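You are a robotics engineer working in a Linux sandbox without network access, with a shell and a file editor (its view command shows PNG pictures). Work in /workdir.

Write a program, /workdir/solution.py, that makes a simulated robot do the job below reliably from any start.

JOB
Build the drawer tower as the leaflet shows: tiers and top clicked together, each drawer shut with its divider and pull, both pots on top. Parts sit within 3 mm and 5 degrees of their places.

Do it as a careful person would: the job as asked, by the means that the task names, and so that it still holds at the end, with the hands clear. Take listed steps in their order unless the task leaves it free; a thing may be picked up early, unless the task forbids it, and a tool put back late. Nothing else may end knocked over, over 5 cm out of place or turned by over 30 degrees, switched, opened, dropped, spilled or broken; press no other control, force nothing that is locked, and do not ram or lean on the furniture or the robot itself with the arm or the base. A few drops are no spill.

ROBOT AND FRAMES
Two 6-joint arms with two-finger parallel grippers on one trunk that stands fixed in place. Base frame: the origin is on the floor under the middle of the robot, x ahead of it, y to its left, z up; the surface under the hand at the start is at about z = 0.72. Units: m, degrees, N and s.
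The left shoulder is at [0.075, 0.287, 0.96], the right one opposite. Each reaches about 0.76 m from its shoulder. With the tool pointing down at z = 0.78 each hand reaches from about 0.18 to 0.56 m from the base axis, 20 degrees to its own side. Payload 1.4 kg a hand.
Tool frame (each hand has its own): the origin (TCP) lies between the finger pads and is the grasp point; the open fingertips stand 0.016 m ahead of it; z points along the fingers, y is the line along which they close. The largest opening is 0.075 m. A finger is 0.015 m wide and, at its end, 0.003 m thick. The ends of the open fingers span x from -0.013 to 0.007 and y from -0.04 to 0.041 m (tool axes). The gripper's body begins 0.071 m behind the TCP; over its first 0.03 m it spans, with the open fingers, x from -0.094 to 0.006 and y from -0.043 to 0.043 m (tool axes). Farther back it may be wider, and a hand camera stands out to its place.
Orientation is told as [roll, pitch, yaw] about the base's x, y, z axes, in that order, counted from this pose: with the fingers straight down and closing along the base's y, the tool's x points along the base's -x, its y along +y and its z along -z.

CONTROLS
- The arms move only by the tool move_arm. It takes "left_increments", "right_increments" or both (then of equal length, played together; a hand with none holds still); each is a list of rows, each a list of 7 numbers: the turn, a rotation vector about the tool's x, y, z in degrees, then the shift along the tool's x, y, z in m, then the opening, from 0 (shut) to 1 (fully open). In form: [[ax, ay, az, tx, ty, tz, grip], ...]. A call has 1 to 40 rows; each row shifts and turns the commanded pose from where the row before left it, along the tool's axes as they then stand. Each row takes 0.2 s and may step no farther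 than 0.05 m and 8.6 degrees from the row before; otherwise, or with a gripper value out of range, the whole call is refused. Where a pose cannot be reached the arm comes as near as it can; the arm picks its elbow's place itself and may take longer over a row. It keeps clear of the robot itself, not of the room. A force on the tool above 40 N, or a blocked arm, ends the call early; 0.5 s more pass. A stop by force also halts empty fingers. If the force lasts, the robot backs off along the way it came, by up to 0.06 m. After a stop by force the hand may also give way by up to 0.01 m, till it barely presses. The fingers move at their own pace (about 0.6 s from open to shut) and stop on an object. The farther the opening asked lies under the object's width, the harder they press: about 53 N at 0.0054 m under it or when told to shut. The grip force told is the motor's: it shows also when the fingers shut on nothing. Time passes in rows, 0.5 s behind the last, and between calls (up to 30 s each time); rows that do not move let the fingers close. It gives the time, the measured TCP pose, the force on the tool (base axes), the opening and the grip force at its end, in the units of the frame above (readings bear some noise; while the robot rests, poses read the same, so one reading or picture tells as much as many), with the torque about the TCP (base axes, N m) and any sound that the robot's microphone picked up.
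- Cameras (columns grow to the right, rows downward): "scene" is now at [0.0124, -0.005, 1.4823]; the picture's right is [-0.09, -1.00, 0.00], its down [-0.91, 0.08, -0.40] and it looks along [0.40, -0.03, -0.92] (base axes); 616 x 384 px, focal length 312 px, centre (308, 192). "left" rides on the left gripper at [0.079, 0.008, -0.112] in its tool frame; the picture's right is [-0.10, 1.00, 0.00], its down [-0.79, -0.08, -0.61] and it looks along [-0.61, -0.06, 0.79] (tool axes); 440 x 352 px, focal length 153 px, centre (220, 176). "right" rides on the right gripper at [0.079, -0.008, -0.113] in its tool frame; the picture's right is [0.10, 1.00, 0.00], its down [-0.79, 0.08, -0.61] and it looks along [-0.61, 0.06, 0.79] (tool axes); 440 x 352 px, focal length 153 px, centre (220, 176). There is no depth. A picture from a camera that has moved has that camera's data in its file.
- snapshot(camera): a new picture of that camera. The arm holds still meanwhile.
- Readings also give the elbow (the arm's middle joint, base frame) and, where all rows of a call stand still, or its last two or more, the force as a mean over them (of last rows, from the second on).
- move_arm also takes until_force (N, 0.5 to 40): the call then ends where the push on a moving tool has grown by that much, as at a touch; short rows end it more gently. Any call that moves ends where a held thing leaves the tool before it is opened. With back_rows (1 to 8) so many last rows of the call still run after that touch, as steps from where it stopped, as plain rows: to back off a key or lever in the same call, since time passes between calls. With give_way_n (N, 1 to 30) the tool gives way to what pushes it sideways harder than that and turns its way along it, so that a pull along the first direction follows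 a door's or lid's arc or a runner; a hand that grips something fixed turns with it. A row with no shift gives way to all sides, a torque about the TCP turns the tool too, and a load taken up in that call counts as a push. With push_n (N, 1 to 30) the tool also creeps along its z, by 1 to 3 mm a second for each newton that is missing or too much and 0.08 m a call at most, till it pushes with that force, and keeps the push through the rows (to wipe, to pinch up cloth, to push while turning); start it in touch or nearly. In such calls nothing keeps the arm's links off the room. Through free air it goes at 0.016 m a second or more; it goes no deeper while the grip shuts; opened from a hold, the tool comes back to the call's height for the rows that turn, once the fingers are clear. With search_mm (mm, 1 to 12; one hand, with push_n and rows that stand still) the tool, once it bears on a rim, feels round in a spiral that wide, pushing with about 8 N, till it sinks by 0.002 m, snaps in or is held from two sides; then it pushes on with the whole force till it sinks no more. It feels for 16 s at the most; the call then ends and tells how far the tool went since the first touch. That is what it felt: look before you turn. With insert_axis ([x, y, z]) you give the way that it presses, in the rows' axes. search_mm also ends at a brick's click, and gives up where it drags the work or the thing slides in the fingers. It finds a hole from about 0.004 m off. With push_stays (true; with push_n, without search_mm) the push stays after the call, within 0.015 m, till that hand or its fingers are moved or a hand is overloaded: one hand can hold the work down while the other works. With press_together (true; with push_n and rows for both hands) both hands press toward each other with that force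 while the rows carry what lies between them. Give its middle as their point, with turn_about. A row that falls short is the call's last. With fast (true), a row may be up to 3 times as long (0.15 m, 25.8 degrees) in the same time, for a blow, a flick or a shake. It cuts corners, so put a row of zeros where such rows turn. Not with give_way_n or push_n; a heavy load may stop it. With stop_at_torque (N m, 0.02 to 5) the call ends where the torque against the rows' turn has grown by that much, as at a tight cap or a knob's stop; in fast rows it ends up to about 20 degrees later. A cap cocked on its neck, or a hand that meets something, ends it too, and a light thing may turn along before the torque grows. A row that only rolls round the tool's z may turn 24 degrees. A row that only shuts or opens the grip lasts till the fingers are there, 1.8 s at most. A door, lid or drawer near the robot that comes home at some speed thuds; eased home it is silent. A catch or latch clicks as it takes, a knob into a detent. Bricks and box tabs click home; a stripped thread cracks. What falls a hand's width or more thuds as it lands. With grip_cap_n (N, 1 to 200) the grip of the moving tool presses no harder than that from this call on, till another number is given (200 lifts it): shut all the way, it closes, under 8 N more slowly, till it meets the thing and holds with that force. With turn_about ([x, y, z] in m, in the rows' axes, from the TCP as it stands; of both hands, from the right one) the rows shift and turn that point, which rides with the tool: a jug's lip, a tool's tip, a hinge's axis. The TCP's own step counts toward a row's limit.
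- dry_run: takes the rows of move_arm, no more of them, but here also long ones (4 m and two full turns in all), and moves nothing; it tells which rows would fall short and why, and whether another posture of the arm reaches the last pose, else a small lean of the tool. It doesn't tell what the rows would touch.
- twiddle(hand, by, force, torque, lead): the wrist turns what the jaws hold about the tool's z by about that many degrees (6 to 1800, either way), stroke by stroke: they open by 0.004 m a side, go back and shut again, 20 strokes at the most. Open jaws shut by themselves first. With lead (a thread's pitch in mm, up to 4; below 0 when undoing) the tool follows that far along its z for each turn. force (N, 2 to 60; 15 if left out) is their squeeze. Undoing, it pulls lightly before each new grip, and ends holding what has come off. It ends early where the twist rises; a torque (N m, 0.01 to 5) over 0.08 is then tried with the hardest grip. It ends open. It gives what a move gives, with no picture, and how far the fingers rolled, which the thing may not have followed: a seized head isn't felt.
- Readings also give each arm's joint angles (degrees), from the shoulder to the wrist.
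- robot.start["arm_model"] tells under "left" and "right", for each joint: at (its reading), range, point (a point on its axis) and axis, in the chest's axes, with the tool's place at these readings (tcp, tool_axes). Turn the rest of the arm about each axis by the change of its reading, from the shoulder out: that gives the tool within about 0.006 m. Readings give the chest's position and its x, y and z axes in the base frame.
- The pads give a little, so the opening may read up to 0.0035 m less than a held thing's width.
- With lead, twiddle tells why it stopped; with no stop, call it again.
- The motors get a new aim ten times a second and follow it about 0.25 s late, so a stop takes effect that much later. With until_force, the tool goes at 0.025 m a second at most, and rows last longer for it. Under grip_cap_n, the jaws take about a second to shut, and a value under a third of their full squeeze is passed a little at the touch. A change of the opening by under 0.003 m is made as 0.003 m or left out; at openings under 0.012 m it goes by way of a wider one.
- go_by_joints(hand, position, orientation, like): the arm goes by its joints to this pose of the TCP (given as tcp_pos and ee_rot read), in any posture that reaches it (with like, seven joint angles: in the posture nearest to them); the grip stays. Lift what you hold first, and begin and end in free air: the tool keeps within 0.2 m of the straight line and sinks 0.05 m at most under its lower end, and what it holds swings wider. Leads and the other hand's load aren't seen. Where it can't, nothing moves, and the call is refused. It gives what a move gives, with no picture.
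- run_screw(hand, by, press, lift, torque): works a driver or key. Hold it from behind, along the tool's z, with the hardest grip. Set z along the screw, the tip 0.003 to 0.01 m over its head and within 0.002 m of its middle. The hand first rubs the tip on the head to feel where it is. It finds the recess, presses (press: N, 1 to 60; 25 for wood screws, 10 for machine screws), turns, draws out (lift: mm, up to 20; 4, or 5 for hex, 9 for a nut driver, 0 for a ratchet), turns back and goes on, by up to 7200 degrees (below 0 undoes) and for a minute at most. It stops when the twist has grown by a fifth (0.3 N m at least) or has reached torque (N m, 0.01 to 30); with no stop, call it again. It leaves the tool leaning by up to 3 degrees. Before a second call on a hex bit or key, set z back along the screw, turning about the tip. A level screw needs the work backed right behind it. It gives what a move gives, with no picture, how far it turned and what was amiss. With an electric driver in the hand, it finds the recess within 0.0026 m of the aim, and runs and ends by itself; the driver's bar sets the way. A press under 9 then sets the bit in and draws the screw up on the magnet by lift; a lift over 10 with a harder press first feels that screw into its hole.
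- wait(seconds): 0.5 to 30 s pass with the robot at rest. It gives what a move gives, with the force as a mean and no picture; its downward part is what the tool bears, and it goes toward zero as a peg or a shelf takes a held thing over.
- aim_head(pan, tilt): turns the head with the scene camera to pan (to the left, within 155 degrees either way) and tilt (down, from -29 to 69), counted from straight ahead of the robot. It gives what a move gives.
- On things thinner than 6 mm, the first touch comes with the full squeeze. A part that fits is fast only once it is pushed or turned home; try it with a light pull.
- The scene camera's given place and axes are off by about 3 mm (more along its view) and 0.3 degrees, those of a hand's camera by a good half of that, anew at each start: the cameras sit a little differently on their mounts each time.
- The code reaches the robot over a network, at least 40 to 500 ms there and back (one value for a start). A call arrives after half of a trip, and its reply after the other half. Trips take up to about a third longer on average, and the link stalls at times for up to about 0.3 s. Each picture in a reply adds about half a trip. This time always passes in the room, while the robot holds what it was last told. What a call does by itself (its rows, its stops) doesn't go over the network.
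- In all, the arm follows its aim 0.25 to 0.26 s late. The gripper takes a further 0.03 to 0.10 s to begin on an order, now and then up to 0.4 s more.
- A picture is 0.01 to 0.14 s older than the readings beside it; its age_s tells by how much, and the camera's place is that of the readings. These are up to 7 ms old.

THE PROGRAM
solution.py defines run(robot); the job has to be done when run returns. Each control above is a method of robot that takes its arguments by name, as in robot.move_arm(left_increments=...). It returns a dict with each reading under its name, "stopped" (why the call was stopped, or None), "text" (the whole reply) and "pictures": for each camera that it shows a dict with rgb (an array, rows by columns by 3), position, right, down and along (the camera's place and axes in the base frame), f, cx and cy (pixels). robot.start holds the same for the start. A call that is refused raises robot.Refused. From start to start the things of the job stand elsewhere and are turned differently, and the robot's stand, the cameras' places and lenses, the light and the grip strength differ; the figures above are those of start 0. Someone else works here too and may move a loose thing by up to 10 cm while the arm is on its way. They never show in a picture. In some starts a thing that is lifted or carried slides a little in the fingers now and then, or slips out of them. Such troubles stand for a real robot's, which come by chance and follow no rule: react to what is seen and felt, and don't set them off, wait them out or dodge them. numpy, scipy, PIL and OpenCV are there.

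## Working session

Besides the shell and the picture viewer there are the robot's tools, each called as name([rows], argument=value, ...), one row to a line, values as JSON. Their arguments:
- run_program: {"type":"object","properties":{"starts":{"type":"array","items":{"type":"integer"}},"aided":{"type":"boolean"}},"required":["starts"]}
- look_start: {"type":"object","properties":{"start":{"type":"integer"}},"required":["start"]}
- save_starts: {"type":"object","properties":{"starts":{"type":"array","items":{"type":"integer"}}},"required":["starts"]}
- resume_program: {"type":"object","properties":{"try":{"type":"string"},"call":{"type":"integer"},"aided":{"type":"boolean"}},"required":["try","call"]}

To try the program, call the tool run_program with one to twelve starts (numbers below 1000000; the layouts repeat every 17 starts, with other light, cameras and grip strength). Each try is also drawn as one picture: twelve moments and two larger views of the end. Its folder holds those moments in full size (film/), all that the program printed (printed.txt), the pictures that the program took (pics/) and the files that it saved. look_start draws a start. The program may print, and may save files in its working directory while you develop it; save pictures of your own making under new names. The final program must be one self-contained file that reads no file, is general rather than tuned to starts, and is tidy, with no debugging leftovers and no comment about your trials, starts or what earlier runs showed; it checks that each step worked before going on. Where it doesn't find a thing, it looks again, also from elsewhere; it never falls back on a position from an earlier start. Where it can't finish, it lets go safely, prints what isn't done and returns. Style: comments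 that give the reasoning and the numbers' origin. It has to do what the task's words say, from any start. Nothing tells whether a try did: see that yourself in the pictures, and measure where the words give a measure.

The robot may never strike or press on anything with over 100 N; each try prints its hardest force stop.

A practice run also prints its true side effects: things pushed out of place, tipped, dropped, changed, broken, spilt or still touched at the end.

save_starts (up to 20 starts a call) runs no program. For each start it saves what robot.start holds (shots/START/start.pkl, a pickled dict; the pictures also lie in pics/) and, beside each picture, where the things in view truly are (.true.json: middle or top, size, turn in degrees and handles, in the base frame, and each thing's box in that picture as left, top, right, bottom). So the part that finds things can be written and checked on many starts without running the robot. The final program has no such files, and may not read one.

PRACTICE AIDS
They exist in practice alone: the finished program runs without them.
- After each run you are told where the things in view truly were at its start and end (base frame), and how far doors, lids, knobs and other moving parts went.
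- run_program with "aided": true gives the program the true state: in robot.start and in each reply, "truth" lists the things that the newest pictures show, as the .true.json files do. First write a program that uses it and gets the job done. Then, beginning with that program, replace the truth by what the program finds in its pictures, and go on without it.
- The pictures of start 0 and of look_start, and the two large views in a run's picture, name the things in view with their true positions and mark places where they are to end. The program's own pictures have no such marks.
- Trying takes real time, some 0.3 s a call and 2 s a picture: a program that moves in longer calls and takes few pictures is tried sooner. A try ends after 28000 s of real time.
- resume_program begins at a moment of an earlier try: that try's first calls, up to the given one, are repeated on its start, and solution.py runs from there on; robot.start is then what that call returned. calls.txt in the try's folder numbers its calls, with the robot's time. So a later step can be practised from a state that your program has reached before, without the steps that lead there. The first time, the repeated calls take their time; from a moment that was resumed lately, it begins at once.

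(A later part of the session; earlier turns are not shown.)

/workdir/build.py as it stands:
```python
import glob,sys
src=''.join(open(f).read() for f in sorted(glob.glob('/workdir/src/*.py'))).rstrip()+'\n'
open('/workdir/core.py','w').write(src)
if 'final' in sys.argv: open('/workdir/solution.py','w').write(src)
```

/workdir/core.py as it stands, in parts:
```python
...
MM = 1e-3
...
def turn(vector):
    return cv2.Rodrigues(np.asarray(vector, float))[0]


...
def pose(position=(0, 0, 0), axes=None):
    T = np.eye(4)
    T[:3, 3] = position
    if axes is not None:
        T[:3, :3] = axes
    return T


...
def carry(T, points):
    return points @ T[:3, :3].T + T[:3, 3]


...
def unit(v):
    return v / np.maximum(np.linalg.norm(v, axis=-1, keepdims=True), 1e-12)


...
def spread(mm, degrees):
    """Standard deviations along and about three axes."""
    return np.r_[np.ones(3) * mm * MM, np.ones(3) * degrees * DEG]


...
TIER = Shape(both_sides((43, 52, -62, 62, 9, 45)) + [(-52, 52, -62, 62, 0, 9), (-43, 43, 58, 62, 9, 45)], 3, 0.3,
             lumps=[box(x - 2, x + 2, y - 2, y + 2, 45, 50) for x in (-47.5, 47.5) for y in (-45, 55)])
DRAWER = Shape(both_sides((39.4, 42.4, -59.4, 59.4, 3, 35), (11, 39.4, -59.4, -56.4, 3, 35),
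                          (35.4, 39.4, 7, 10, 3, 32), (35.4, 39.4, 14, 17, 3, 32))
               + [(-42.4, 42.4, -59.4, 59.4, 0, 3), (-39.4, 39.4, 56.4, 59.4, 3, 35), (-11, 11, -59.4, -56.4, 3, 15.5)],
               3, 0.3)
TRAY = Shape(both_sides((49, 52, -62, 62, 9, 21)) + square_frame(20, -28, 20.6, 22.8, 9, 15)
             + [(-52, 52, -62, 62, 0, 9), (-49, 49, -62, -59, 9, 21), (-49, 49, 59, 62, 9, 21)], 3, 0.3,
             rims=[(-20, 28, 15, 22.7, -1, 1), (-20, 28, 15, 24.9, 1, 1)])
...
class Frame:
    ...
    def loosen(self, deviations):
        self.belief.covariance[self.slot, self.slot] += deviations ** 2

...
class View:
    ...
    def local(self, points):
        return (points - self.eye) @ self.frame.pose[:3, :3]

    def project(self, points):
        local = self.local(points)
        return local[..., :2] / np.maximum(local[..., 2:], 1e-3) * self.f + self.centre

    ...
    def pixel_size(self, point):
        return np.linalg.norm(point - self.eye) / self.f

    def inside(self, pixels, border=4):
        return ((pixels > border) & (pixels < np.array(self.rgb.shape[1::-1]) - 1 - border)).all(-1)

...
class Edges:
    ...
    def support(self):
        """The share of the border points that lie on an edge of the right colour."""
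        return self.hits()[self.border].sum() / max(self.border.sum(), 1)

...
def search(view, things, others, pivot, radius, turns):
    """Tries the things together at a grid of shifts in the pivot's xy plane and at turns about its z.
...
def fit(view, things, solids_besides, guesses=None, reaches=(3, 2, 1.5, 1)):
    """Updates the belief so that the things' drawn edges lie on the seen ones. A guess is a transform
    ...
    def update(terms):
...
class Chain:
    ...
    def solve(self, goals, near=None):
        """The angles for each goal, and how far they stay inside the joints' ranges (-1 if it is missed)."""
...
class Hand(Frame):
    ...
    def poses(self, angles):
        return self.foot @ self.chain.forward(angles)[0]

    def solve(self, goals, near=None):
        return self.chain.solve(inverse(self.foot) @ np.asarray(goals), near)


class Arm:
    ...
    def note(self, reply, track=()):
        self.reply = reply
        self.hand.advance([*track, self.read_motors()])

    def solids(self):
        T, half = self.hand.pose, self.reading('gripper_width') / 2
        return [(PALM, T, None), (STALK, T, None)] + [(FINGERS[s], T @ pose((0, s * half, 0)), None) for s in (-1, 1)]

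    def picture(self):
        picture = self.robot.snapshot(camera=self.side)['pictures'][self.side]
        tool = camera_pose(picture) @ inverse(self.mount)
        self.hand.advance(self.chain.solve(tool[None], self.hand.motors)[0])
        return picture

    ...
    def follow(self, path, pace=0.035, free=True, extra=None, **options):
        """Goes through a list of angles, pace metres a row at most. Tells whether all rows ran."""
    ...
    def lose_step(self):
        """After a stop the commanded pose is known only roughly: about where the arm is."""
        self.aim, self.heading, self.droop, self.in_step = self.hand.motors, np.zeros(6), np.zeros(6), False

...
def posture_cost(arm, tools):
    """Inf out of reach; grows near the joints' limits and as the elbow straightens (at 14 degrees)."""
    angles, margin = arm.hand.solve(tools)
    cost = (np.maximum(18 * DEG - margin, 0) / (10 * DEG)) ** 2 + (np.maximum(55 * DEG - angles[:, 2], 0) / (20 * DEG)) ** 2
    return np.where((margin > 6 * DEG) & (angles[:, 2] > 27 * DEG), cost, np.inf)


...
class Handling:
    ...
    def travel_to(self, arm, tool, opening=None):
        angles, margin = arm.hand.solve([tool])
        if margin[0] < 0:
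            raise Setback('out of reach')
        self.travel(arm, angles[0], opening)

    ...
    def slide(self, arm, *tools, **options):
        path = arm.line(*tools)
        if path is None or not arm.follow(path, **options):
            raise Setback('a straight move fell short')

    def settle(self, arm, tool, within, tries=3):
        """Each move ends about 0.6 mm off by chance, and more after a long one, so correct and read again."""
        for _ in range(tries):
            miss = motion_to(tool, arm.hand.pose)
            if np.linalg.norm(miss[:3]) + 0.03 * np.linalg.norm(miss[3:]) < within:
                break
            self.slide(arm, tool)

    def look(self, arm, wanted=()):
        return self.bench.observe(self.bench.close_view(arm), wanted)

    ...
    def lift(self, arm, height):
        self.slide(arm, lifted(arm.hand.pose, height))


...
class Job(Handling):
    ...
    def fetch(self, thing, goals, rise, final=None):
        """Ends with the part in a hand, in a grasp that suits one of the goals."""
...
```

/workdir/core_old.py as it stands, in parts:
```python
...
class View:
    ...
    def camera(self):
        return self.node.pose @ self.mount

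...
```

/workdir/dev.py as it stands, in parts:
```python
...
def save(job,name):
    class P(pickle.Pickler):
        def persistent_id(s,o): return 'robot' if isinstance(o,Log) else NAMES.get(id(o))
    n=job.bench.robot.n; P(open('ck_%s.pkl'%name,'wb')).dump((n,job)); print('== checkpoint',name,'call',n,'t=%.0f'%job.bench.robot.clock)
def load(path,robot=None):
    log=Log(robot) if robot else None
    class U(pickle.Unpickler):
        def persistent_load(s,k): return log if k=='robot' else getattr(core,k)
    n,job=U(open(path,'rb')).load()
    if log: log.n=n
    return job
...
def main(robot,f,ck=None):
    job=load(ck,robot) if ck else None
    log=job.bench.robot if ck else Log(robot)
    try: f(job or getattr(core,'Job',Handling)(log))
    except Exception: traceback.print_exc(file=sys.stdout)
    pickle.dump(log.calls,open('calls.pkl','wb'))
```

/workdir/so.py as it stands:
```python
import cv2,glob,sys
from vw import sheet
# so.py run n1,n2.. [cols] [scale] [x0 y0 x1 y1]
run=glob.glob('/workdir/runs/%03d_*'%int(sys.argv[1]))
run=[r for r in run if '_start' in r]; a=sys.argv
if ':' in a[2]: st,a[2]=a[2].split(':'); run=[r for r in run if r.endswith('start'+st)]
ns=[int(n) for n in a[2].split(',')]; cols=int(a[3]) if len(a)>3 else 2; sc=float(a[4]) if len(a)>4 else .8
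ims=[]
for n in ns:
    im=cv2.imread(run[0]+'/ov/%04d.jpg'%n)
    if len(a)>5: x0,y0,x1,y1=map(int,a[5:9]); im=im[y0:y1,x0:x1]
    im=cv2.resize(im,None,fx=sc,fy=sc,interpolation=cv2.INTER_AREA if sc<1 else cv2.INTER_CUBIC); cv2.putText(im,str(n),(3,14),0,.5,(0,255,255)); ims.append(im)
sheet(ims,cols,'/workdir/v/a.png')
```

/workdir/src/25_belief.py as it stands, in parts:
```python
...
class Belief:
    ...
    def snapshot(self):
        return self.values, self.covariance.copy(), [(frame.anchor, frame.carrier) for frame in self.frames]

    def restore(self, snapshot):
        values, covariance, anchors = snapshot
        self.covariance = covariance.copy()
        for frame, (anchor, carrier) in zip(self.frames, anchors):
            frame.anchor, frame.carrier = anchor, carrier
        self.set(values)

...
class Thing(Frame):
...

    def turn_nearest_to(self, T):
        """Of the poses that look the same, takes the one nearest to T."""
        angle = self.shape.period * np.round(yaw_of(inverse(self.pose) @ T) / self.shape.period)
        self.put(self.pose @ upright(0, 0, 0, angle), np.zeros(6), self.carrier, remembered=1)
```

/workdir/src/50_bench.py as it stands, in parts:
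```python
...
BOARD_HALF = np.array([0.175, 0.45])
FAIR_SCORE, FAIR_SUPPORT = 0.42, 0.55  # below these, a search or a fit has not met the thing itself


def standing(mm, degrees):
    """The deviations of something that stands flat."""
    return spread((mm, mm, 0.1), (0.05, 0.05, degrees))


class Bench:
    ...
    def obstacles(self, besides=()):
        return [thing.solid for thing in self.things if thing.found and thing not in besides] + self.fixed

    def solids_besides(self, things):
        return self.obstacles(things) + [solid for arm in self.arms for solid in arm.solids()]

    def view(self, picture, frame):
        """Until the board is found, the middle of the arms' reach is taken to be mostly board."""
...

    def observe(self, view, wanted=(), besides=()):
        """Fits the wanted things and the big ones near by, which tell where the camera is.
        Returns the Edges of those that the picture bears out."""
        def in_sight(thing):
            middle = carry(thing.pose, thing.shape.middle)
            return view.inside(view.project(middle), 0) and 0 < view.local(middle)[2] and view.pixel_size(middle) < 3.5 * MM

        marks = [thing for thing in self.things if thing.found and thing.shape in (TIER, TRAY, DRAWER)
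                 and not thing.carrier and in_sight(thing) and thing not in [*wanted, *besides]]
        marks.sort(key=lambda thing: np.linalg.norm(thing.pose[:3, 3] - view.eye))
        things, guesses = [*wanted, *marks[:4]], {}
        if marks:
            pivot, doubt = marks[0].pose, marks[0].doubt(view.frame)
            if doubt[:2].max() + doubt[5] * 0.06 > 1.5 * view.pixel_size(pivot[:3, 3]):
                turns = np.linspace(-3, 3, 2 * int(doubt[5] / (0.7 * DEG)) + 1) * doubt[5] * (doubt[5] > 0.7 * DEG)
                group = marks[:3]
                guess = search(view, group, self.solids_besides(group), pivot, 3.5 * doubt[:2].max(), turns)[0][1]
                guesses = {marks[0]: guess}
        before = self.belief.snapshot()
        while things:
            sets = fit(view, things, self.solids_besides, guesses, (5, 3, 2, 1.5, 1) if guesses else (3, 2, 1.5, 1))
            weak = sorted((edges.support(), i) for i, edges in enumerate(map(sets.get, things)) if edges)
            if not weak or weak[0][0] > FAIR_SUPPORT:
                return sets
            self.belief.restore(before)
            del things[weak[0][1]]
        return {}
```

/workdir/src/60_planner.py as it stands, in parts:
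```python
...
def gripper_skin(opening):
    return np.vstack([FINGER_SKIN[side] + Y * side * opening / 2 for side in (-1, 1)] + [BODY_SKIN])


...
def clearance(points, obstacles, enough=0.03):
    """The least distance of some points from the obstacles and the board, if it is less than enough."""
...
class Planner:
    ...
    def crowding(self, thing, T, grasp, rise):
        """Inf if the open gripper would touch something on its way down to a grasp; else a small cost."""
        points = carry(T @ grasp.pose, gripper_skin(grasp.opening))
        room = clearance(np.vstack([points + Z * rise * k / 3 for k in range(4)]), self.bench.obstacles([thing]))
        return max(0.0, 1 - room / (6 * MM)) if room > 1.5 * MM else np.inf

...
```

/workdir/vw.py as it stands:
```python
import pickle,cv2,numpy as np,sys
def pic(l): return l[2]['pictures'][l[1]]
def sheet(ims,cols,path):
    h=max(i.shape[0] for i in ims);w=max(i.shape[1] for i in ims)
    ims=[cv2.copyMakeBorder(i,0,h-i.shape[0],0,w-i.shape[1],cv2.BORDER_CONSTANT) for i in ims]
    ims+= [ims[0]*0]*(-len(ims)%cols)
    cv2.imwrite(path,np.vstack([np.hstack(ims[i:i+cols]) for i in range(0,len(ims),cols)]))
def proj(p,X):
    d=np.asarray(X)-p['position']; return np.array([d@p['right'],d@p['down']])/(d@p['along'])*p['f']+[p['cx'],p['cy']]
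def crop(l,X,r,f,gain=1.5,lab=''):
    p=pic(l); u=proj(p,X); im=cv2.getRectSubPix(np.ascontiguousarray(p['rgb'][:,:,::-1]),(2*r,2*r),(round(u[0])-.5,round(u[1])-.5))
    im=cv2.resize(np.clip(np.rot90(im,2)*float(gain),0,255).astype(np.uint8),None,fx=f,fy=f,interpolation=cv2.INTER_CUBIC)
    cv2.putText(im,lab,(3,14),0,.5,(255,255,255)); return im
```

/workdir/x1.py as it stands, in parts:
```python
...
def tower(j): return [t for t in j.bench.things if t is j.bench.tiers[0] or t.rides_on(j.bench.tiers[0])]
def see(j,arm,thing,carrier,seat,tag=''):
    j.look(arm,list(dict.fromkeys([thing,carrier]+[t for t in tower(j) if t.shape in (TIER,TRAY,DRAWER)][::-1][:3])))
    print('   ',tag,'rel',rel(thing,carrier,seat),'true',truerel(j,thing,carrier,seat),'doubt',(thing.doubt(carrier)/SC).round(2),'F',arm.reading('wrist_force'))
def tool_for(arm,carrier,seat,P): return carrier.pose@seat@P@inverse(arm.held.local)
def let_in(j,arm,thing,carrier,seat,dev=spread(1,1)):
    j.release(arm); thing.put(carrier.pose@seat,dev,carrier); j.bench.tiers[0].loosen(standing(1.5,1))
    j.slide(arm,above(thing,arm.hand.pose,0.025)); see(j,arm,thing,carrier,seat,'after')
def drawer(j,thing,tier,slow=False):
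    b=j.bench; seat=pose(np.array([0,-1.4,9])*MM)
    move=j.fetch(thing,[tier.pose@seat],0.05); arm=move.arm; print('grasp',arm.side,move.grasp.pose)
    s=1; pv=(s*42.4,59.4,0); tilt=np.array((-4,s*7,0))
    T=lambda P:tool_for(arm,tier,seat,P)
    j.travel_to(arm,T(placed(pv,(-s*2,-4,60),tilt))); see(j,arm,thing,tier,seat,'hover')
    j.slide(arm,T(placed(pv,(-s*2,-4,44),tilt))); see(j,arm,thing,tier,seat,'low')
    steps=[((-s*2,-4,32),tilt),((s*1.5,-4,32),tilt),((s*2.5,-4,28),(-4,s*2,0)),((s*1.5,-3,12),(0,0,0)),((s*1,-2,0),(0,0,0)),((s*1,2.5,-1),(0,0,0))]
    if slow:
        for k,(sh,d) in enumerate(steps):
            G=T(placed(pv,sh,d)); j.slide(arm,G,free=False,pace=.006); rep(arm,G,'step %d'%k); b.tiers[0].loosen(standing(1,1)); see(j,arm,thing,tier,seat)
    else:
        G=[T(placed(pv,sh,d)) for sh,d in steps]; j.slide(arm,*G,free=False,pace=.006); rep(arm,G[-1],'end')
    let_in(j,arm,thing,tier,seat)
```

```bash
cd /workdir; python3 - <<'E'
s=open('src/60_planner.py').read()
s=s.replace('''        """Inf if the open gripper would touch something on its way down to a grasp; else a small cost."""
        points = carry(T @ grasp.pose, gripper_skin(grasp.opening))
        room = clearance(np.vstack([points + Z * rise * k / 3 for k in range(4)]), self.bench.obstacles([thing]))
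''','''        """Inf if the gripper, open or shut, would touch something at a grasp or above; else a small cost."""
        points = carry(T @ grasp.pose, np.vstack([gripper_skin(grasp.opening), gripper_skin(grasp.width)]))
        room = clearance(np.vstack([points + Z * rise * k / 3 for k in range(4)]), self.bench.obstacles([thing]))
''')
open('src/60_planner.py','w').write(s)
s=open('src/50_bench.py').read()
i=s.index('    def observe(')
s=s[:i]+'''    def align(self, view, things):
        """Fits things that are uncertain as one body. Returns the Edges of those that the picture bears out."""
        lead, guesses, sets = things[0], {}, {}
        # A held part can only slide between the pads, a standing one only on the board.
        pivot = lead.carrier.pose @ PAD_PLANE if isinstance(lead.carrier, Hand) else lead.pose
        doubt = lead.doubt(view.frame)
        shift, twist, pixel = doubt[:3].max(), np.linalg.norm(doubt[3:] * pivot[:3, 2]), view.pixel_size(pivot[:3, 3])
        if shift + twist * lead.shape.radius > 1.5 * pixel:
            steps = min(int(3 * twist * lead.shape.radius / (2 * pixel)), 10)
            turns = np.linspace(-3, 3, 2 * steps + 1) * twist * (steps > 0)
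            guesses = {lead: search(view, things[:3], self.solids_besides(things[:3]), pivot, 3.5 * shift + pixel, turns)[0][1]}
        before = self.belief.snapshot()
        while things:
            sets = fit(view, things, self.solids_besides, guesses, (4, 3, 2, 1.5, 1) if guesses else (3, 2, 1.5, 1))
            weak = sorted((edges.support(), i) for i, edges in enumerate(map(sets.get, things)) if edges)
            if not weak or weak[0][0] > GOOD_SUPPORT:
                return sets
            self.belief.restore(before)
            things = things[:weak[0][1]] + things[weak[0][1] + 1:]
        return {}

    def observe(self, view, wanted=(), besides=()):
        """Fits the big parts near by, which tell where the camera is, and then the wanted things.
        Returns the Edges of those that the picture bears out."""
        def in_sight(thing):
            middle = carry(thing.pose, thing.shape.middle)
            return view.inside(view.project(middle), 0) and 0 < view.local(middle)[2] and view.pixel_size(middle) < 3.5 * MM

        marks = [thing for thing in self.things if thing.found and thing.shape in (TIER, TRAY, DRAWER)
                 and not thing.carrier and in_sight(thing) and thing not in [*wanted, *besides]]
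        marks.sort(key=lambda thing: np.linalg.norm(thing.pose[:3, 3] - view.eye))
        bodies, sets = {None: marks[:4]}, {}
        for thing in wanted:
            bodies.setdefault(thing.body(), []).append(thing)
        for things in filter(None, bodies.values()):
            sets.update(self.align(view, things))
        return sets
'''
s=s.replace("FAIR_SCORE, FAIR_SUPPORT = 0.42, 0.55  # below these, a search or a fit has not met the thing itself","FAIR_SCORE, FAIR_SUPPORT = 0.42, 0.55  # below these, a search or a fit has not met the thing itself\nGOOD_SUPPORT = 0.7\nPAD_PLANE = pose(axes=turn((np.pi / 2, 0, 0)))")
open('src/50_bench.py','w').write(s)
s=open('src/25_belief.py').read()
s=s.replace('''    def turn_nearest_to(''','''    def body(self):
        """The part on which it rests in the end, if it has been built in; else itself."""
        return self.carrier.body() if isinstance(self.carrier, Thing) else self

    def turn_nearest_to(''')
open('src/25_belief.py','w').write(s)
s=open('x1.py').read()
s=s.replace("j.look(arm,list(dict.fromkeys([thing,carrier]+[t for t in tower(j) if t.shape in (TIER,TRAY,DRAWER)][::-1][:3])))","j.look(arm,list(dict.fromkeys(sorted([t for t in tower(j) if t.shape in (TIER,TRAY,DRAWER)],key=lambda t:-t.pose[2,3]-.02*(t.shape is TIER))[:4]+[carrier,thing])))")
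s=s.replace("standing(1.5,1))\n","standing(3,1.5))\n").replace("seat=pose(np.array([0,-1.4,9])*MM)","seat=pose(np.array([0,-1.4,7])*MM)")
s=s.replace("60),tilt","62),tilt").replace("44),tilt","46),tilt").replace("-4,32)","-4,34)").replace("-4,28)","-4,30)")
open('x1.py','w').write(s)
E
python3 build.py
```

```text
(no output)
```

resume_program(try="011_start0", call=60, aided=true)

```text
start 0: the program ran to its end; ended at 160 s after 27 calls; force stops 0; side effects: none; picture: runs/013_start0/film.png
truly, at the start (base frame, m): drawer tier middle [0.399, -0.083, 0.751], turned -9.0 degrees; drawer pull middle [0.336, -0.334, 0.736], turned -94.0 degrees; small drawer middle [0.229, 0.146, 0.743], turned 134.0 degrees; drawer divider middle [0.48, -0.366, 0.741], turned -90.0 degrees; drawer pull middle [0.273, -0.417, 0.736], turned 90.0 degrees; small drawer middle [0.251, -0.12, 0.743], turned -86.0 degrees; drawer divider middle [0.428, -0.366, 0.741], turned -90.0 degrees; drawer divider middle [0.376, -0.366, 0.741], turned -90.0 degrees; drawer pull middle [0.208, -0.275, 0.736], turned 106.0 degrees; small drawer middle [0.246, 0.327, 0.743], turned -35.0 degrees; pen cup middle [0.204, -0.377, 0.756], turned -73.0 degrees; clip pot middle [0.286, -0.001, 0.743], turned 94.0 degrees; drawer tier middle [0.467, 0.332, 0.751], turned 136.0 degrees; drawer tier middle [0.479, 0.089, 0.751], turned -70.0 degrees; top tray middle [0.449, -0.24, 0.736], turned -74.0 degrees; work board middle [0.356, -0.066, 0.727], turned -90.0 degrees
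truly, at the end (base frame, m): drawer tier middle [0.345, -0.018, 0.751], turned -45.0 degrees; drawer pull middle [0.336, -0.334, 0.736], turned -94.0 degrees; small drawer middle [0.229, 0.146, 0.743], turned 134.0 degrees; drawer divider middle [0.48, -0.366, 0.741], turned -90.0 degrees; drawer pull middle [0.273, -0.417, 0.736], turned 90.0 degrees; small drawer middle [0.344, -0.021, 0.75], turned -45.0 degrees; drawer divider middle [0.428, -0.366, 0.741], turned -90.0 degrees; drawer divider middle [0.376, -0.366, 0.741], turned -90.0 degrees; drawer pull middle [0.208, -0.275, 0.736], turned 106.0 degrees; small drawer middle [0.246, 0.327, 0.743], turned -35.0 degrees; pen cup middle [0.204, -0.377, 0.756], turned -73.0 degrees; drawer tier middle [0.467, 0.332, 0.751], turned 136.0 degrees; drawer tier middle [0.479, 0.089, 0.751], turned -70.0 degrees; top tray middle [0.449, -0.24, 0.736], turned -74.0 degrees; work board middle [0.356, -0.066, 0.727], turned -90.0 degrees; drawer tower leaflet middle [0.673, -0.03, 0.853], turned -88.0 degrees
 lag [ 0.28 -0.04  0.09 -0.13  0.67  0.46]
  look 74 0.1s teal_tier:65/0.94 top_tray:9/1.00 purple_tier:85/0.98 drawer:123/1.00  [-4.  -1.1 -0.2  0. ] [-4.9 -1.2  1.  -0.4]
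     rel [-1.3 -4.8 42.8 -4.2  7.1 -0.4] true [ 1.4 -2.8 41.5  0. ] doubt [0.27 0.21 0.25 0.15 0.14 0.2 ] F [-0.3, 2.8, 0.0]
   step 1 n=75 off [-0.5  0.9 -0.7  0.2  0.1  0.1] F [-2.3, 3.0, -0.3] w 0.002 lag [-0.01  0.08 -0.52  0.1   0.32  0.19]
  look 76 0.1s teal_tier:64/0.92 top_tray:8/1.00 purple_tier:86/0.99 drawer:123/0.99  [-3.9 -1.1 -0.2 -0.1] [-4.7 -1.9  1.   0.2]
     rel [ 0.6 -3.8 42.9 -4.   7.1  0.2] true [ 2.8 -1.4 41.5  0. ] doubt [0.26 0.2  0.24 0.14 0.13 0.19] F [-2.3, 3.0, -0.3]
   step 2 n=77 off [-0.6  0.9 -1.   0.6  0.4 -0. ] F [1.4, -1.5, -1.8] w 0.002 lag [ 0.25 -0.88  0.61 -1.07  0.47  0.28]
  look 78 0.1s teal_tier:59/0.93 top_tray:28/1.00 purple_tier:104/0.93 drawer:100/1.00  [-4.7 -1.5 -0.2 -0.2] [-5.1 -1.5  0.9 -0.1]
     rel [ 0.3 -4.3 34.6 -4.   2.7  0.2] true [ 1.4 -2.8 33.5  0. ] doubt [0.27 0.2  0.23 0.14 0.13 0.2 ] F [1.4, -1.5, -1.8]
   step 3 n=79 off [-0.7  0.9  0.1  0.3  0.2 -0.1] F [-0.9, 1.2, 1.7] w 0.002 lag [ 0.25  0.08  0.33 -0.87  0.49 -0.18]
  look 80 0.1s teal_tier:61/0.97 top_tray:6/1.00 purple_tier:113/0.91 drawer:77/0.97  [-4.1 -1.4 -0.2 -0.2] [-4.8 -1.2  0.9 -0.3]
     rel [-0.  -3.9 12.7  0.   0.4 -0.1] true [ 0.7 -3.5 11.5  0. ] doubt [0.31 0.2  0.25 0.15 0.13 0.23] F [-0.9, 1.2, 1.7]
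   step 4 n=81 off [ 0.4  1.1  0.9  0.4  0.1 -0.3] F [-1.9, 0.2, 1.6] w 0.002 lag [ 0.06  0.21  0.34 -0.91  0.48  0.21]
  look 82 0.1s teal_tier:58/0.98 top_tray:1/1.00 purple_tier:168/0.90 drawer:59/1.00  [-4.2 -1.6 -0.3 -0.2] [-4.3 -0.8  0.8 -0.4]
     rel [-0.  -1.6  1.6  0.2  0.3 -0.1] true [ 0.7 -2.1  0.5  0. ] doubt [0.31 0.19 0.21 0.14 0.13 0.24] F [-1.9, 0.2, 1.6]
   step 5 n=83 off [-2.7 -2.3  1.7 -0.1  0.3 -0.4] F [-1.8, -1.6, 3.4] w 0.002 lag [-0.43  0.29  0.37 -0.76  0.2  -0.36]
  look 84 0.1s teal_tier:58/0.98 top_tray:1/1.00 purple_tier:167/0.93 drawer:58/1.00  [-3.7 -1.8 -0.3 -0.3] [-4.7 -1.1  1.  -0.6]
     rel [ 0.2 -1.7  0.9 -0.2  0.1 -0.3] true [ 1.4 -1.4 -0.5  0. ] doubt [0.3  0.19 0.19 0.13 0.12 0.22] F [-1.8, -1.6, 3.4]
  look 87 0.1s teal_tier:69/0.99 top_tray:32/1.00 purple_tier:180/0.96 drawer:87/1.00  [-4.6 -1.6 -0.4 -0.5] [-5.5 -0.5  1.4 -0.7]
    after rel [-0.  -1.1  1.2  0.3  0.1 -0.1] true [ 1.4 -1.4 -0.5  0. ] doubt [0.44 0.34 0.31 0.26 0.32 0.27] F [0.2, 0.5, -0.6]
time 34.09119391441345
== checkpoint drawer call 87 t=159
```

```bash
cd /workdir; cat >> x1.py <<'E'
def feel(arm,push,search=None,rows=3):
    axis=(-arm.hand.pose[2,:3]).tolist(); o=dict(push_n=push,insert_axis=axis)
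    if search: o['search_mm']=search
    t=arm.robot.clock
    r=arm.robot.move_arm(**{arm.side+'_increments':[[0]*6+[arm.opening/FULL_OPENING]]*rows},**o); arm.note(r); arm.lose_step()
    print('    felt %.1fs'%(arm.robot.clock-t)); return r
E
cat > solution.py <<'E'
import sys; sys.path.insert(0,'/workdir')
from x1 import *
def f(j):
    b=j.bench; r=b.robot; t0=time.time()
    d=next(d for d in b.drawers if d.carrier); p=max(b.pulls,key=lambda p:p.pose[0,3]); seat=pose(np.array([0,-64.9,15.5])*MM)
    move=j.fetch(p,[d.pose@seat],0.03); arm=move.arm; print('grasp',arm.side,move.grasp.pose)
    T=lambda sh:tool_for(arm,d,seat,pose(np.array(sh)*MM))
    j.travel_to(arm,T((0,0,40))); see(j,arm,p,d,seat,'hover')
    j.slide(arm,T((0,0,23))); see(j,arm,p,d,seat,'low')
    save(j,'pull_low')
    j.settle(arm,T((1.2,1.2,22)),.7*MM);see(j,arm,p,d,seat,'low')
    print(feel(arm,12,3)['text']); b.tiers[0].loosen(standing(2,1)); d.loosen(standing(1,.3)); p.loosen(spread(1,2)); see(j,arm,p,d,seat,'felt')
    print('time',time.time()-t0)
def run(robot): main(robot,f,'/workdir/runs/013_start0/ck_drawer.pkl')
E
```

```text
(no output)
```

resume_program(try="013_start0", call=87, aided=true)

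```text
start 0: the program ran to its end; ended at 203 s after 19 calls; force stops 0; side effects: tower pull0 is still touched; picture: runs/014_start0/film.png
truly, at the start (base frame, m): drawer tier middle [0.399, -0.083, 0.751], turned -9.0 degrees; drawer pull middle [0.336, -0.334, 0.736], turned -94.0 degrees; small drawer middle [0.229, 0.146, 0.743], turned 134.0 degrees; drawer divider middle [0.48, -0.366, 0.741], turned -90.0 degrees; drawer pull middle [0.273, -0.417, 0.736], turned 90.0 degrees; small drawer middle [0.251, -0.12, 0.743], turned -86.0 degrees; drawer divider middle [0.428, -0.366, 0.741], turned -90.0 degrees; drawer divider middle [0.376, -0.366, 0.741], turned -90.0 degrees; drawer pull middle [0.208, -0.275, 0.736], turned 106.0 degrees; small drawer middle [0.246, 0.327, 0.743], turned -35.0 degrees; pen cup middle [0.204, -0.377, 0.756], turned -73.0 degrees; clip pot middle [0.286, -0.001, 0.743], turned 94.0 degrees; drawer tier middle [0.467, 0.332, 0.751], turned 136.0 degrees; drawer tier middle [0.479, 0.089, 0.751], turned -70.0 degrees; top tray middle [0.449, -0.24, 0.736], turned -74.0 degrees; work board middle [0.356, -0.066, 0.727], turned -90.0 degrees
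truly, at the end (base frame, m): drawer tier middle [0.345, -0.018, 0.751], turned -45.0 degrees; drawer pull middle [0.301, -0.064, 0.777], turned -46.0 degrees; small drawer middle [0.229, 0.146, 0.743], turned 134.0 degrees; drawer pull middle [0.273, -0.417, 0.735], turned 90.0 degrees; small drawer middle [0.345, -0.02, 0.75], turned -45.0 degrees; drawer divider middle [0.376, -0.366, 0.741], turned -90.0 degrees; drawer pull middle [0.208, -0.275, 0.735], turned 106.0 degrees; small drawer middle [0.246, 0.327, 0.743], turned -35.0 degrees; pen cup middle [0.204, -0.377, 0.756], turned -73.0 degrees; clip pot middle [0.352, 0.128, 0.743], turned 90.0 degrees; drawer tier middle [0.467, 0.332, 0.751], turned 136.0 degrees; drawer tier middle [0.479, 0.089, 0.751], turned -70.0 degrees; top tray middle [0.449, -0.24, 0.736], turned -74.0 degrees; work board middle [0.356, -0.066, 0.727], turned -90.0 degrees; drawer tower leaflet middle [0.673, -0.03, 0.853], turned -88.0 degrees
:97/0.70 pull:121/1.00  [-6.8 -1.2 -0.2 -1.5]
grasp right [[ 1.    0.    0.    0.  ]
 [ 0.   -1.    0.    0.  ]
 [ 0.    0.   -1.    0.02]
 [ 0.    0.    0.    1.  ]]
  look 98 0.1s drawer:57/1.00 drawer:102/0.92 purple_tier:161/0.99 drawer:71/1.00 pull:94/0.94  [-4.4 -1.7 -0.5 -0.6] [-5.  -0.8  1.  -0.8] [-5.2 -0.9  0.4 -0.7]
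    hover rel [-1.2 -0.6 41.4 -0.4  0.3  0. ] true [-2.1 -0.9 41.3  0. ] doubt [0.41 0.38 0.68 0.55 0.56 0.51] F [0.7, 0.9, 1.3]
  look 100 0.1s drawer:55/0.95 drawer:101/0.85 purple_tier:163/0.99 drawer:69/1.00 pull:87/0.95  [-4.4 -1.7 -0.5 -0.7] [-4.9 -0.8  1.  -0.8] [-4.9 -1.4  0.6 -0.8]
    low rel [-0.6  0.4 23.6 -0.1  0.2  0. ] true [-2.1  0.6 23.2  0. ] doubt [0.32 0.29 0.58 0.49 0.49 0.43] F [-0.6, 0.3, 1.6]
== checkpoint pull_low call 100 t=181
  look 104 0.2s drawer:54/0.98 drawer:99/0.87 purple_tier:162/1.00 drawer:68/1.00 pull:87/0.94  [-4.4 -1.6 -0.5 -0.7] [-4.9 -0.8  1.  -0.9] [-5.3 -1.6  1.  -0.2]
    low rel [ 2.2  1.5 22.1 -0.1 -0.  -0.3] true [ 0.7  2.  21.2 -1. ] doubt [0.29 0.25 0.51 0.45 0.45 0.38] F [2.4, 2.9, -2.4]
   [105 t=203 move_arm] None the right tool went since the first touch: [0.0004, 0.0001, -0.0007]
    felt 18.5s
clock: 203.0
left_tcp_pos: [0.2505, 0.4215, 1.0024]
left_ee_rot: [1.6, 1.7, 1.6]
left_wrist_force: [0.6, 0.9, -0.4]
left_mean force: [0.53, -0.13, -0.63]
left_wrist_torque: [0.04, -0.01, 0.01]
left_gripper_width: 0.0172
left_grasp_force: 0.0
left_joint angles: [-26.2, -0.7, 0.0, 100.6, 81.0, 92.2, -24.6]
left_elbow: [0.075, 0.3069, 1.224]
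right_tcp_pos: [0.2977, -0.0756, 0.7808]
right_ee_rot: [-5.1, -1.5, 129.6]
right_wrist_force: [1.3, 1.1, 10.9]
right_mean force: [-0.43, -0.05, 10.22]
right_wrist_torque: [0.18, 0.04, 0.07]
right_gripper_width: 0.0234
right_grasp_force: 53.2
right_joint angles: [50.7, 25.1, 0.0, 123.5, 26.1, 89.5, -78.8]
right_elbow: [0.1438, -0.198, 1.199]
right joints allow a turn about the tool's z of: [210.0, -30.0]
the right tool went since the first touch: [0.0004, 0.0001, -0.0007]
chest position: [-0.0002, -0.0001, 0.9599]
chest axes: [[1.0, 0.0, 0.0001], [0.0, 1.0, 0.0], [-0.0001, 0.0, 1.0]]
head pan, tilt: [-5.0, 66.6]
  look 106 0.2s teal_tier:79/0.95 drawer:44/1.00 drawer:95/0.91 pink_tier:88/0.97 purple_tier:162/0.99 drawer:77/0.96 pull:93/0.92  [-3.9 -1.4 -0.7 -0.7] [-4.8 -1.2  0.8 -0.8] [-3.7 -1.1  0.8 -0.3]
    felt rel [ 1.7  4.8 20.   5.5  0.4 -0.5] true [ 0.   2.7 19.2 -1. ] doubt [0.45 0.42 0.76 0.96 0.88 0.7 ] F [1.3, 1.1, 10.9]
time 52.89394426345825
```

```bash
cd /workdir; cat > raw.py <<'E'
import cv2,glob,sys,numpy as np
from vw import sheet
# raw.py run n1,n2 cols scale x0 y0 x1 y1  (coordinates in the flipped 2x overlay)
a=sys.argv; run=[r for r in glob.glob('/workdir/runs/%03d_*'%int(a[1]))]
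if ':' in a[2]: st,a[2]=a[2].split(':'); run=[r for r in run if r.endswith('start'+st)]
ims=[]
for n in map(int,a[2].split(',')):
    im=cv2.imread(run[0]+'/raw/%04d.png'%n)
    if len(a)>5: x0,y0,x1,y1=[int(v)//2 for v in a[5:9]]; im=im[y0:y1,x0:x1]
    im=cv2.resize(np.clip(im*1.4,0,255).astype(np.uint8),None,fx=2*float(a[4]),fy=2*float(a[4]),interpolation=cv2.INTER_CUBIC); cv2.putText(im,str(n),(3,14),0,.5,(0,255,255)); ims.append(im)
sheet(ims,int(a[3]),'/workdir/v/a.png')
E
ls runs/014_start0/pics | head; python3 so.py 14 98,100,104,106 2 2 280 300 640 560
```

```text
110_left.json
110_left.png
114_right.json
114_right.png
116_right.json
116_right.png
123_right.json
123_right.png
125_right.json
125_right.png
```

View /workdir/v/a.png

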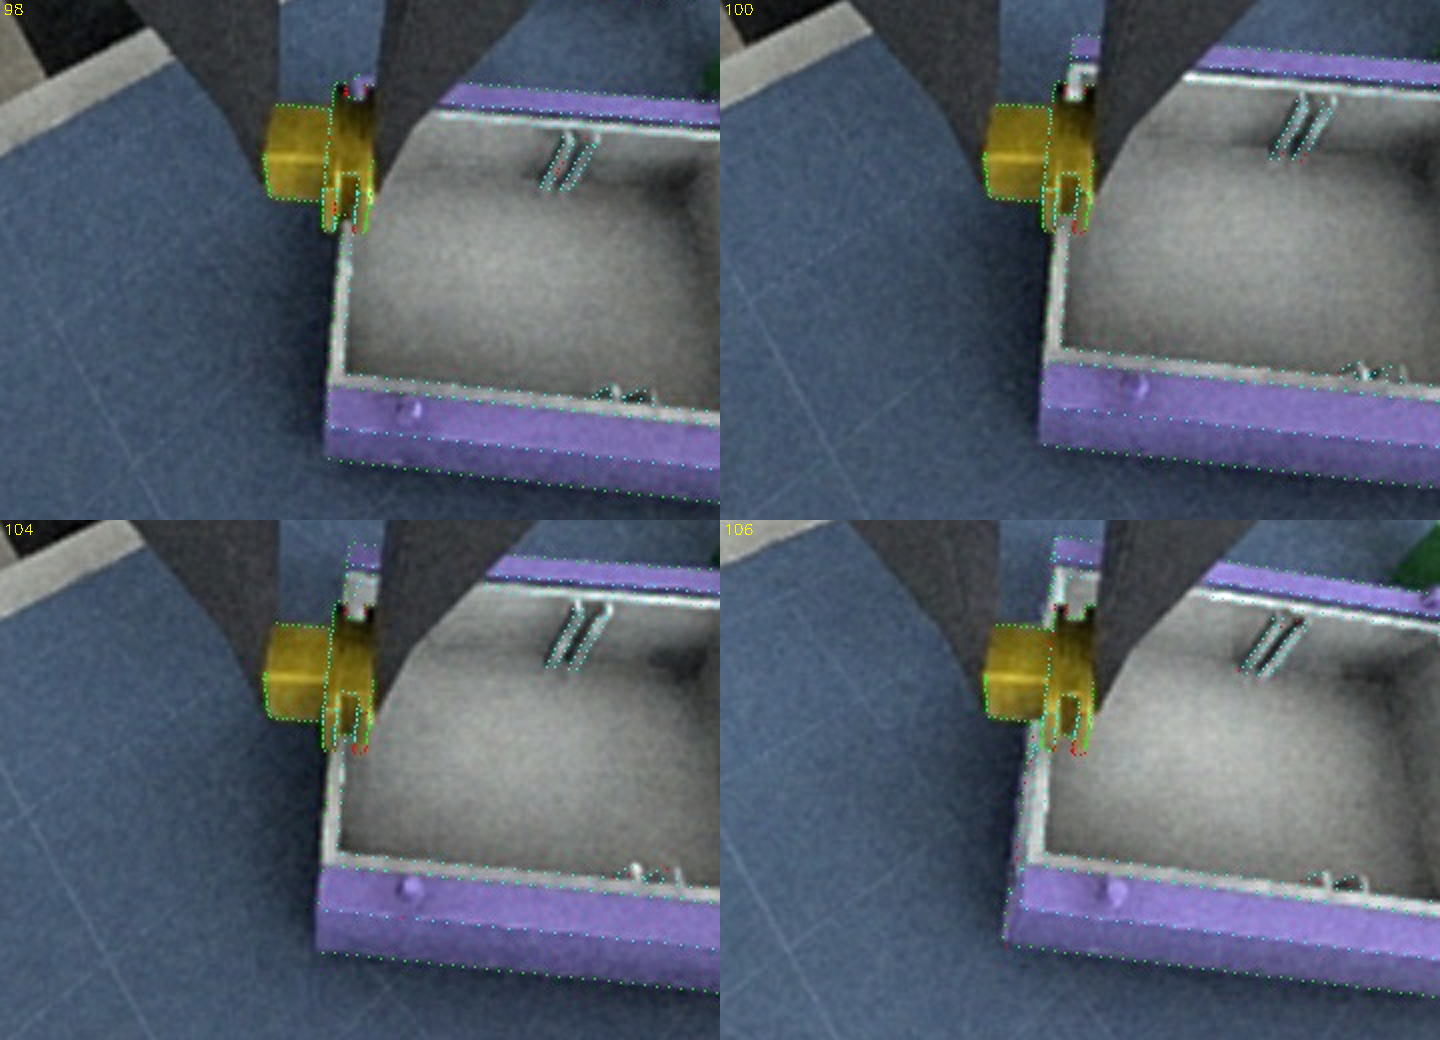

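```bash
cd /workdir; cat >> x1.py <<'E'
def closeups(j,arm,thing,point,dirs,dist,tag):
    """the other hand looks at a point of the held thing from directions given in the thing's frame"""
    b=j.bench; other=next(a for a in b.arms if a is not arm); rng=np.random.default_rng(1); out=[]
    P=carry(thing.pose,np.array(point)*MM)
    for d in dirs:
        d=thing.pose[:3,:3]@unit(np.array(d,float)); tools=[]
        for k in range(1500):
            c=unit(np.r_[rng.uniform(-.6,.6),rng.uniform(-.85,-.2),1]); s=other.mount[:3,:3]@c
            R0=Rotation.align_vectors([-d],[s])[0].as_matrix(); R=turn(d*rng.uniform(-np.pi,np.pi))@R0
            tools.append(pose(P+d*dist-R@other.mount[:3,3],R))
        tools=np.array(tools); cost=posture_cost(other,tools); pts=gripper_skin(other.opening); obs=b.obstacles()+arm.solids()
        for i in np.argsort(cost)[:300]:
            if not np.isfinite(cost[i]): print('no view',d); break
            if clearance(carry(tools[i],pts),obs)>.018:
                q=other.hand.solve(tools[i:i+1])[0][0]
                try: j.go(other,q)
                except Setback: continue
                p=other.picture(); v=b.view(p,other.camera); out.append((p,other.camera.pose,thing.pose,v.project(P))); break
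    pickle.dump(out,open('close_%s.pkl'%tag,'wb'))
    j.parked.discard(other)
def present(j,arm):
    sg=1 if arm.side=='right' else -1
    for lean in (80,70,60,50):
      for roll in (0,30,-30):
        T=pose((.40,0,.96),turn(Z*sg*-25*DEG)@turn(X*sg*lean*DEG)@FINGERS_DOWN@turn(Z*roll*DEG))
        if np.isfinite(posture_cost(arm,T[None])[0]): j.travel_to(arm,T); print('presented',lean,roll); return
E
cat > solution.py <<'E'
import sys; sys.path.insert(0,'/workdir')
from x1 import *
def f(j):
    b=j.bench; r=b.robot; t0=time.time(); arm=b.arms[1]
    j.lift(arm,.05); present(j,arm)
    closeups(j,arm,arm.held,(0,4,6),[(0,0,-1),(1,0,-.3),(-1,0,-.3),(1,0,-1),(-1,0,-1),(0,1,-.8),(0,-1,-.8),(1,1,-1),(-1,1,-1)],.05,'pull')
def run(robot): main(robot,f,'/workdir/runs/014_start0/ck_pull_low.pkl')
E
cat > sc.py <<'E'
import pickle,sys,cv2,numpy as np
from vw import sheet
out=pickle.load(open(sys.argv[1],'rb')); r=int(sys.argv[2]); f=float(sys.argv[3]); g=float(sys.argv[5]) if len(sys.argv)>5 else 1.6
sheet([cv2.resize(np.clip(cv2.getRectSubPix(np.ascontiguousarray(p['rgb'][:,:,::-1]),(2*r,2*r),tuple(np.round(u)-.5))*g,0,255).astype(np.uint8),None,fx=f,fy=f,interpolation=cv2.INTER_CUBIC) for p,_,_,u in out],int(sys.argv[4]),'v/a.png')
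E
```

```text
(no output)
```

resume_program(try="014_start0", call=100, aided=true)

```text
start 0: the program ran to its end; ended at 202 s after 4 calls; force stops 0; side effects: tower pull0 is still touched; picture: runs/015_start0/film.png
truly, at the start (base frame, m): drawer tier middle [0.399, -0.083, 0.751], turned -9.0 degrees; drawer pull middle [0.336, -0.334, 0.736], turned -94.0 degrees; small drawer middle [0.229, 0.146, 0.743], turned 134.0 degrees; drawer divider middle [0.48, -0.366, 0.741], turned -90.0 degrees; drawer pull middle [0.273, -0.417, 0.736], turned 90.0 degrees; small drawer middle [0.251, -0.12, 0.743], turned -86.0 degrees; drawer divider middle [0.428, -0.366, 0.741], turned -90.0 degrees; drawer divider middle [0.376, -0.366, 0.741], turned -90.0 degrees; drawer pull middle [0.208, -0.275, 0.736], turned 106.0 degrees; small drawer middle [0.246, 0.327, 0.743], turned -35.0 degrees; pen cup middle [0.204, -0.377, 0.756], turned -73.0 degrees; clip pot middle [0.286, -0.001, 0.743], turned 94.0 degrees; drawer tier middle [0.467, 0.332, 0.751], turned 136.0 degrees; drawer tier middle [0.479, 0.089, 0.751], turned -70.0 degrees; top tray middle [0.449, -0.24, 0.736], turned -74.0 degrees; work board middle [0.356, -0.066, 0.727], turned -90.0 degrees
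truly, at the end (base frame, m): drawer tier middle [0.345, -0.018, 0.751], turned -45.0 degrees; drawer pull middle [0.411, 0.012, 0.953], turned 155.0 degrees; small drawer middle [0.229, 0.146, 0.743], turned 134.0 degrees; drawer pull middle [0.273, -0.417, 0.736], turned 90.0 degrees; small drawer middle [0.344, -0.021, 0.75], turned -45.0 degrees; drawer divider middle [0.428, -0.366, 0.741], turned -90.0 degrees; drawer divider middle [0.376, -0.366, 0.741], turned -90.0 degrees; drawer pull middle [0.208, -0.275, 0.736], turned 106.0 degrees; small drawer middle [0.246, 0.327, 0.743], turned -35.0 degrees; pen cup middle [0.204, -0.377, 0.756], turned -73.0 degrees; clip pot middle [0.352, 0.128, 0.743], turned 90.0 degrees; drawer tier middle [0.467, 0.332, 0.751], turned 136.0 degrees; drawer tier middle [0.479, 0.089, 0.751], turned -70.0 degrees; top tray middle [0.449, -0.24, 0.736], turned -74.0 degrees; work board middle [0.356, -0.066, 0.727], turned -90.0 degrees; drawer tower leaflet middle [0.673, -0.03, 0.853], turned -88.0 degrees
presented 80 0
no view [ 0.99 -0.14 -0.06]
no view [ 0.93  0.34 -0.13]
no view [ 0.19  0.44 -0.88]
no view [-0.33  0.67 -0.66]
no view [ 0.72  0.19 -0.67]
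```

```bash
cd /workdir; python3 sc.py runs/015_start0/close_pull.pkl 90 2.5 3
```

```text
(no output)
```

View /workdir/v/a.png

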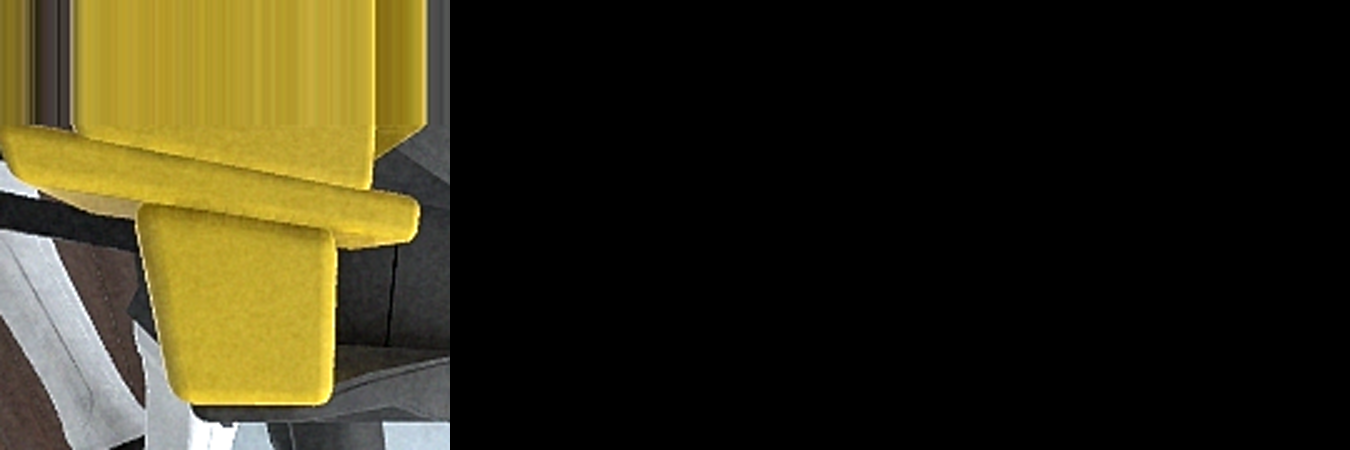

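```bash
cd /workdir; cat >> x1.py <<'E'
def rollviews(j,arm,point,dirs,dist,rolls,tag):
    b=j.bench; thing=arm.held; other=next(a for a in b.arms if a is not arm); rng=np.random.default_rng(1); out=[]; T0=arm.hand.pose; q0=arm.hand.angles
    P=carry(thing.pose,np.array(point)*MM)
    for d in dirs:
        d=unit(np.array(d,float)); tools=[]
        for k in range(2500):
            c=unit(np.r_[rng.uniform(-.4,.4),rng.uniform(-.55,-.2),1]); s=other.mount[:3,:3]@c
            R0=Rotation.align_vectors([-d],[s])[0].as_matrix(); R=turn(d*rng.uniform(-np.pi,np.pi))@R0
            tools.append(pose(P+d*dist-R@other.mount[:3,3],R))
        tools=np.array(tools); cost=posture_cost(other,tools); pts=gripper_skin(other.opening); obs=b.obstacles()+arm.solids(); ok=False
        for i in np.argsort(cost)[:600]:
            if not np.isfinite(cost[i]): break
            if clearance(carry(tools[i],pts),obs)>.015:
                q=other.hand.solve(tools[i:i+1])[0][0]
                try: j.go(other,q); ok=True; break
                except Setback: continue
        if not ok: print('no view',d); continue
        for a in rolls:
            q=q0+np.eye(6)[5]*a*DEG; T=arm.hand.poses(q)
            if abs(q[5])>115*DEG or clearance(carry(T,np.vstack([gripper_skin(arm.grasp.width),carry(thing.local,thing.shape.outline)])),other.solids())<.012: continue
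            arm.follow([q]); p=other.picture(); v=b.view(p,other.camera); out.append((p,other.camera.pose,thing.pose,v.project(carry(thing.pose,np.array(point)*MM))))
        arm.follow([q0])
    pickle.dump(out,open('close_%s.pkl'%tag,'wb')); print(len(out),'views')
    j.parked.discard(other)
E
cat > solution.py <<'E'
import sys; sys.path.insert(0,'/workdir')
from x1 import *
def f(j):
    b=j.bench; r=b.robot; t0=time.time(); arm=b.arms[1]
    j.lift(arm,.05); present(j,arm)
    rollviews(j,arm,(0,4,6),[(0,1,.15),(0,1,1),(-.2,.4,1)],.075,(-90,-45,0,45,90),'pull')
def run(robot): main(robot,f,'/workdir/runs/014_start0/ck_pull_low.pkl')
E
```

```text
(no output)
```

resume_program(try="014_start0", call=100)

```text
start 0: the program ran to its end; ended at 218 s after 20 calls; force stops 0; side effects: tower pull0 is still touched; picture: runs/016_start0/film.png
truly, at the start (base frame, m): drawer tier middle [0.399, -0.083, 0.751], turned -9.0 degrees; drawer pull middle [0.336, -0.334, 0.736], turned -94.0 degrees; small drawer middle [0.229, 0.146, 0.743], turned 134.0 degrees; drawer divider middle [0.48, -0.366, 0.741], turned -90.0 degrees; drawer pull middle [0.273, -0.417, 0.736], turned 90.0 degrees; small drawer middle [0.251, -0.12, 0.743], turned -86.0 degrees; drawer divider middle [0.428, -0.366, 0.741], turned -90.0 degrees; drawer divider middle [0.376, -0.366, 0.741], turned -90.0 degrees; drawer pull middle [0.208, -0.275, 0.736], turned 106.0 degrees; small drawer middle [0.246, 0.327, 0.743], turned -35.0 degrees; pen cup middle [0.204, -0.377, 0.756], turned -73.0 degrees; clip pot middle [0.286, -0.001, 0.743], turned 94.0 degrees; drawer tier middle [0.467, 0.332, 0.751], turned 136.0 degrees; drawer tier middle [0.479, 0.089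, 0.751], turned -70.0 degrees; top tray middle [0.449, -0.24, 0.736], turned -74.0 degrees; work board middle [0.356, -0.066, 0.727], turned -90.0 degrees
truly, at the end (base frame, m): drawer tier middle [0.345, -0.018, 0.751], turned -45.0 degrees; drawer pull middle [0.41, 0.013, 0.956], turned 155.0 degrees; small drawer middle [0.229, 0.146, 0.743], turned 134.0 degrees; drawer pull middle [0.273, -0.417, 0.736], turned 90.0 degrees; small drawer middle [0.344, -0.021, 0.75], turned -45.0 degrees; drawer divider middle [0.428, -0.366, 0.741], turned -90.0 degrees; drawer divider middle [0.376, -0.366, 0.741], turned -90.0 degrees; drawer pull middle [0.208, -0.275, 0.736], turned 106.0 degrees; small drawer middle [0.246, 0.327, 0.743], turned -35.0 degrees; pen cup middle [0.204, -0.377, 0.756], turned -73.0 degrees; clip pot middle [0.352, 0.128, 0.743], turned 90.0 degrees; drawer tier middle [0.467, 0.332, 0.751], turned 136.0 degrees; drawer tier middle [0.479, 0.089, 0.751], turned -70.0 degrees; top tray middle [0.449, -0.24, 0.736], turned -74.0 degrees; work board middle [0.356, -0.066, 0.727], turned -90.0 degrees; drawer tower leaflet middle [0.673, -0.03, 0.853], turned -88.0 degrees
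presented 80 0
6 views
```

```bash
cd /workdir; python3 sc.py runs/016_start0/close_pull.pkl 65 2.6 4
```

```text
(no output)
```

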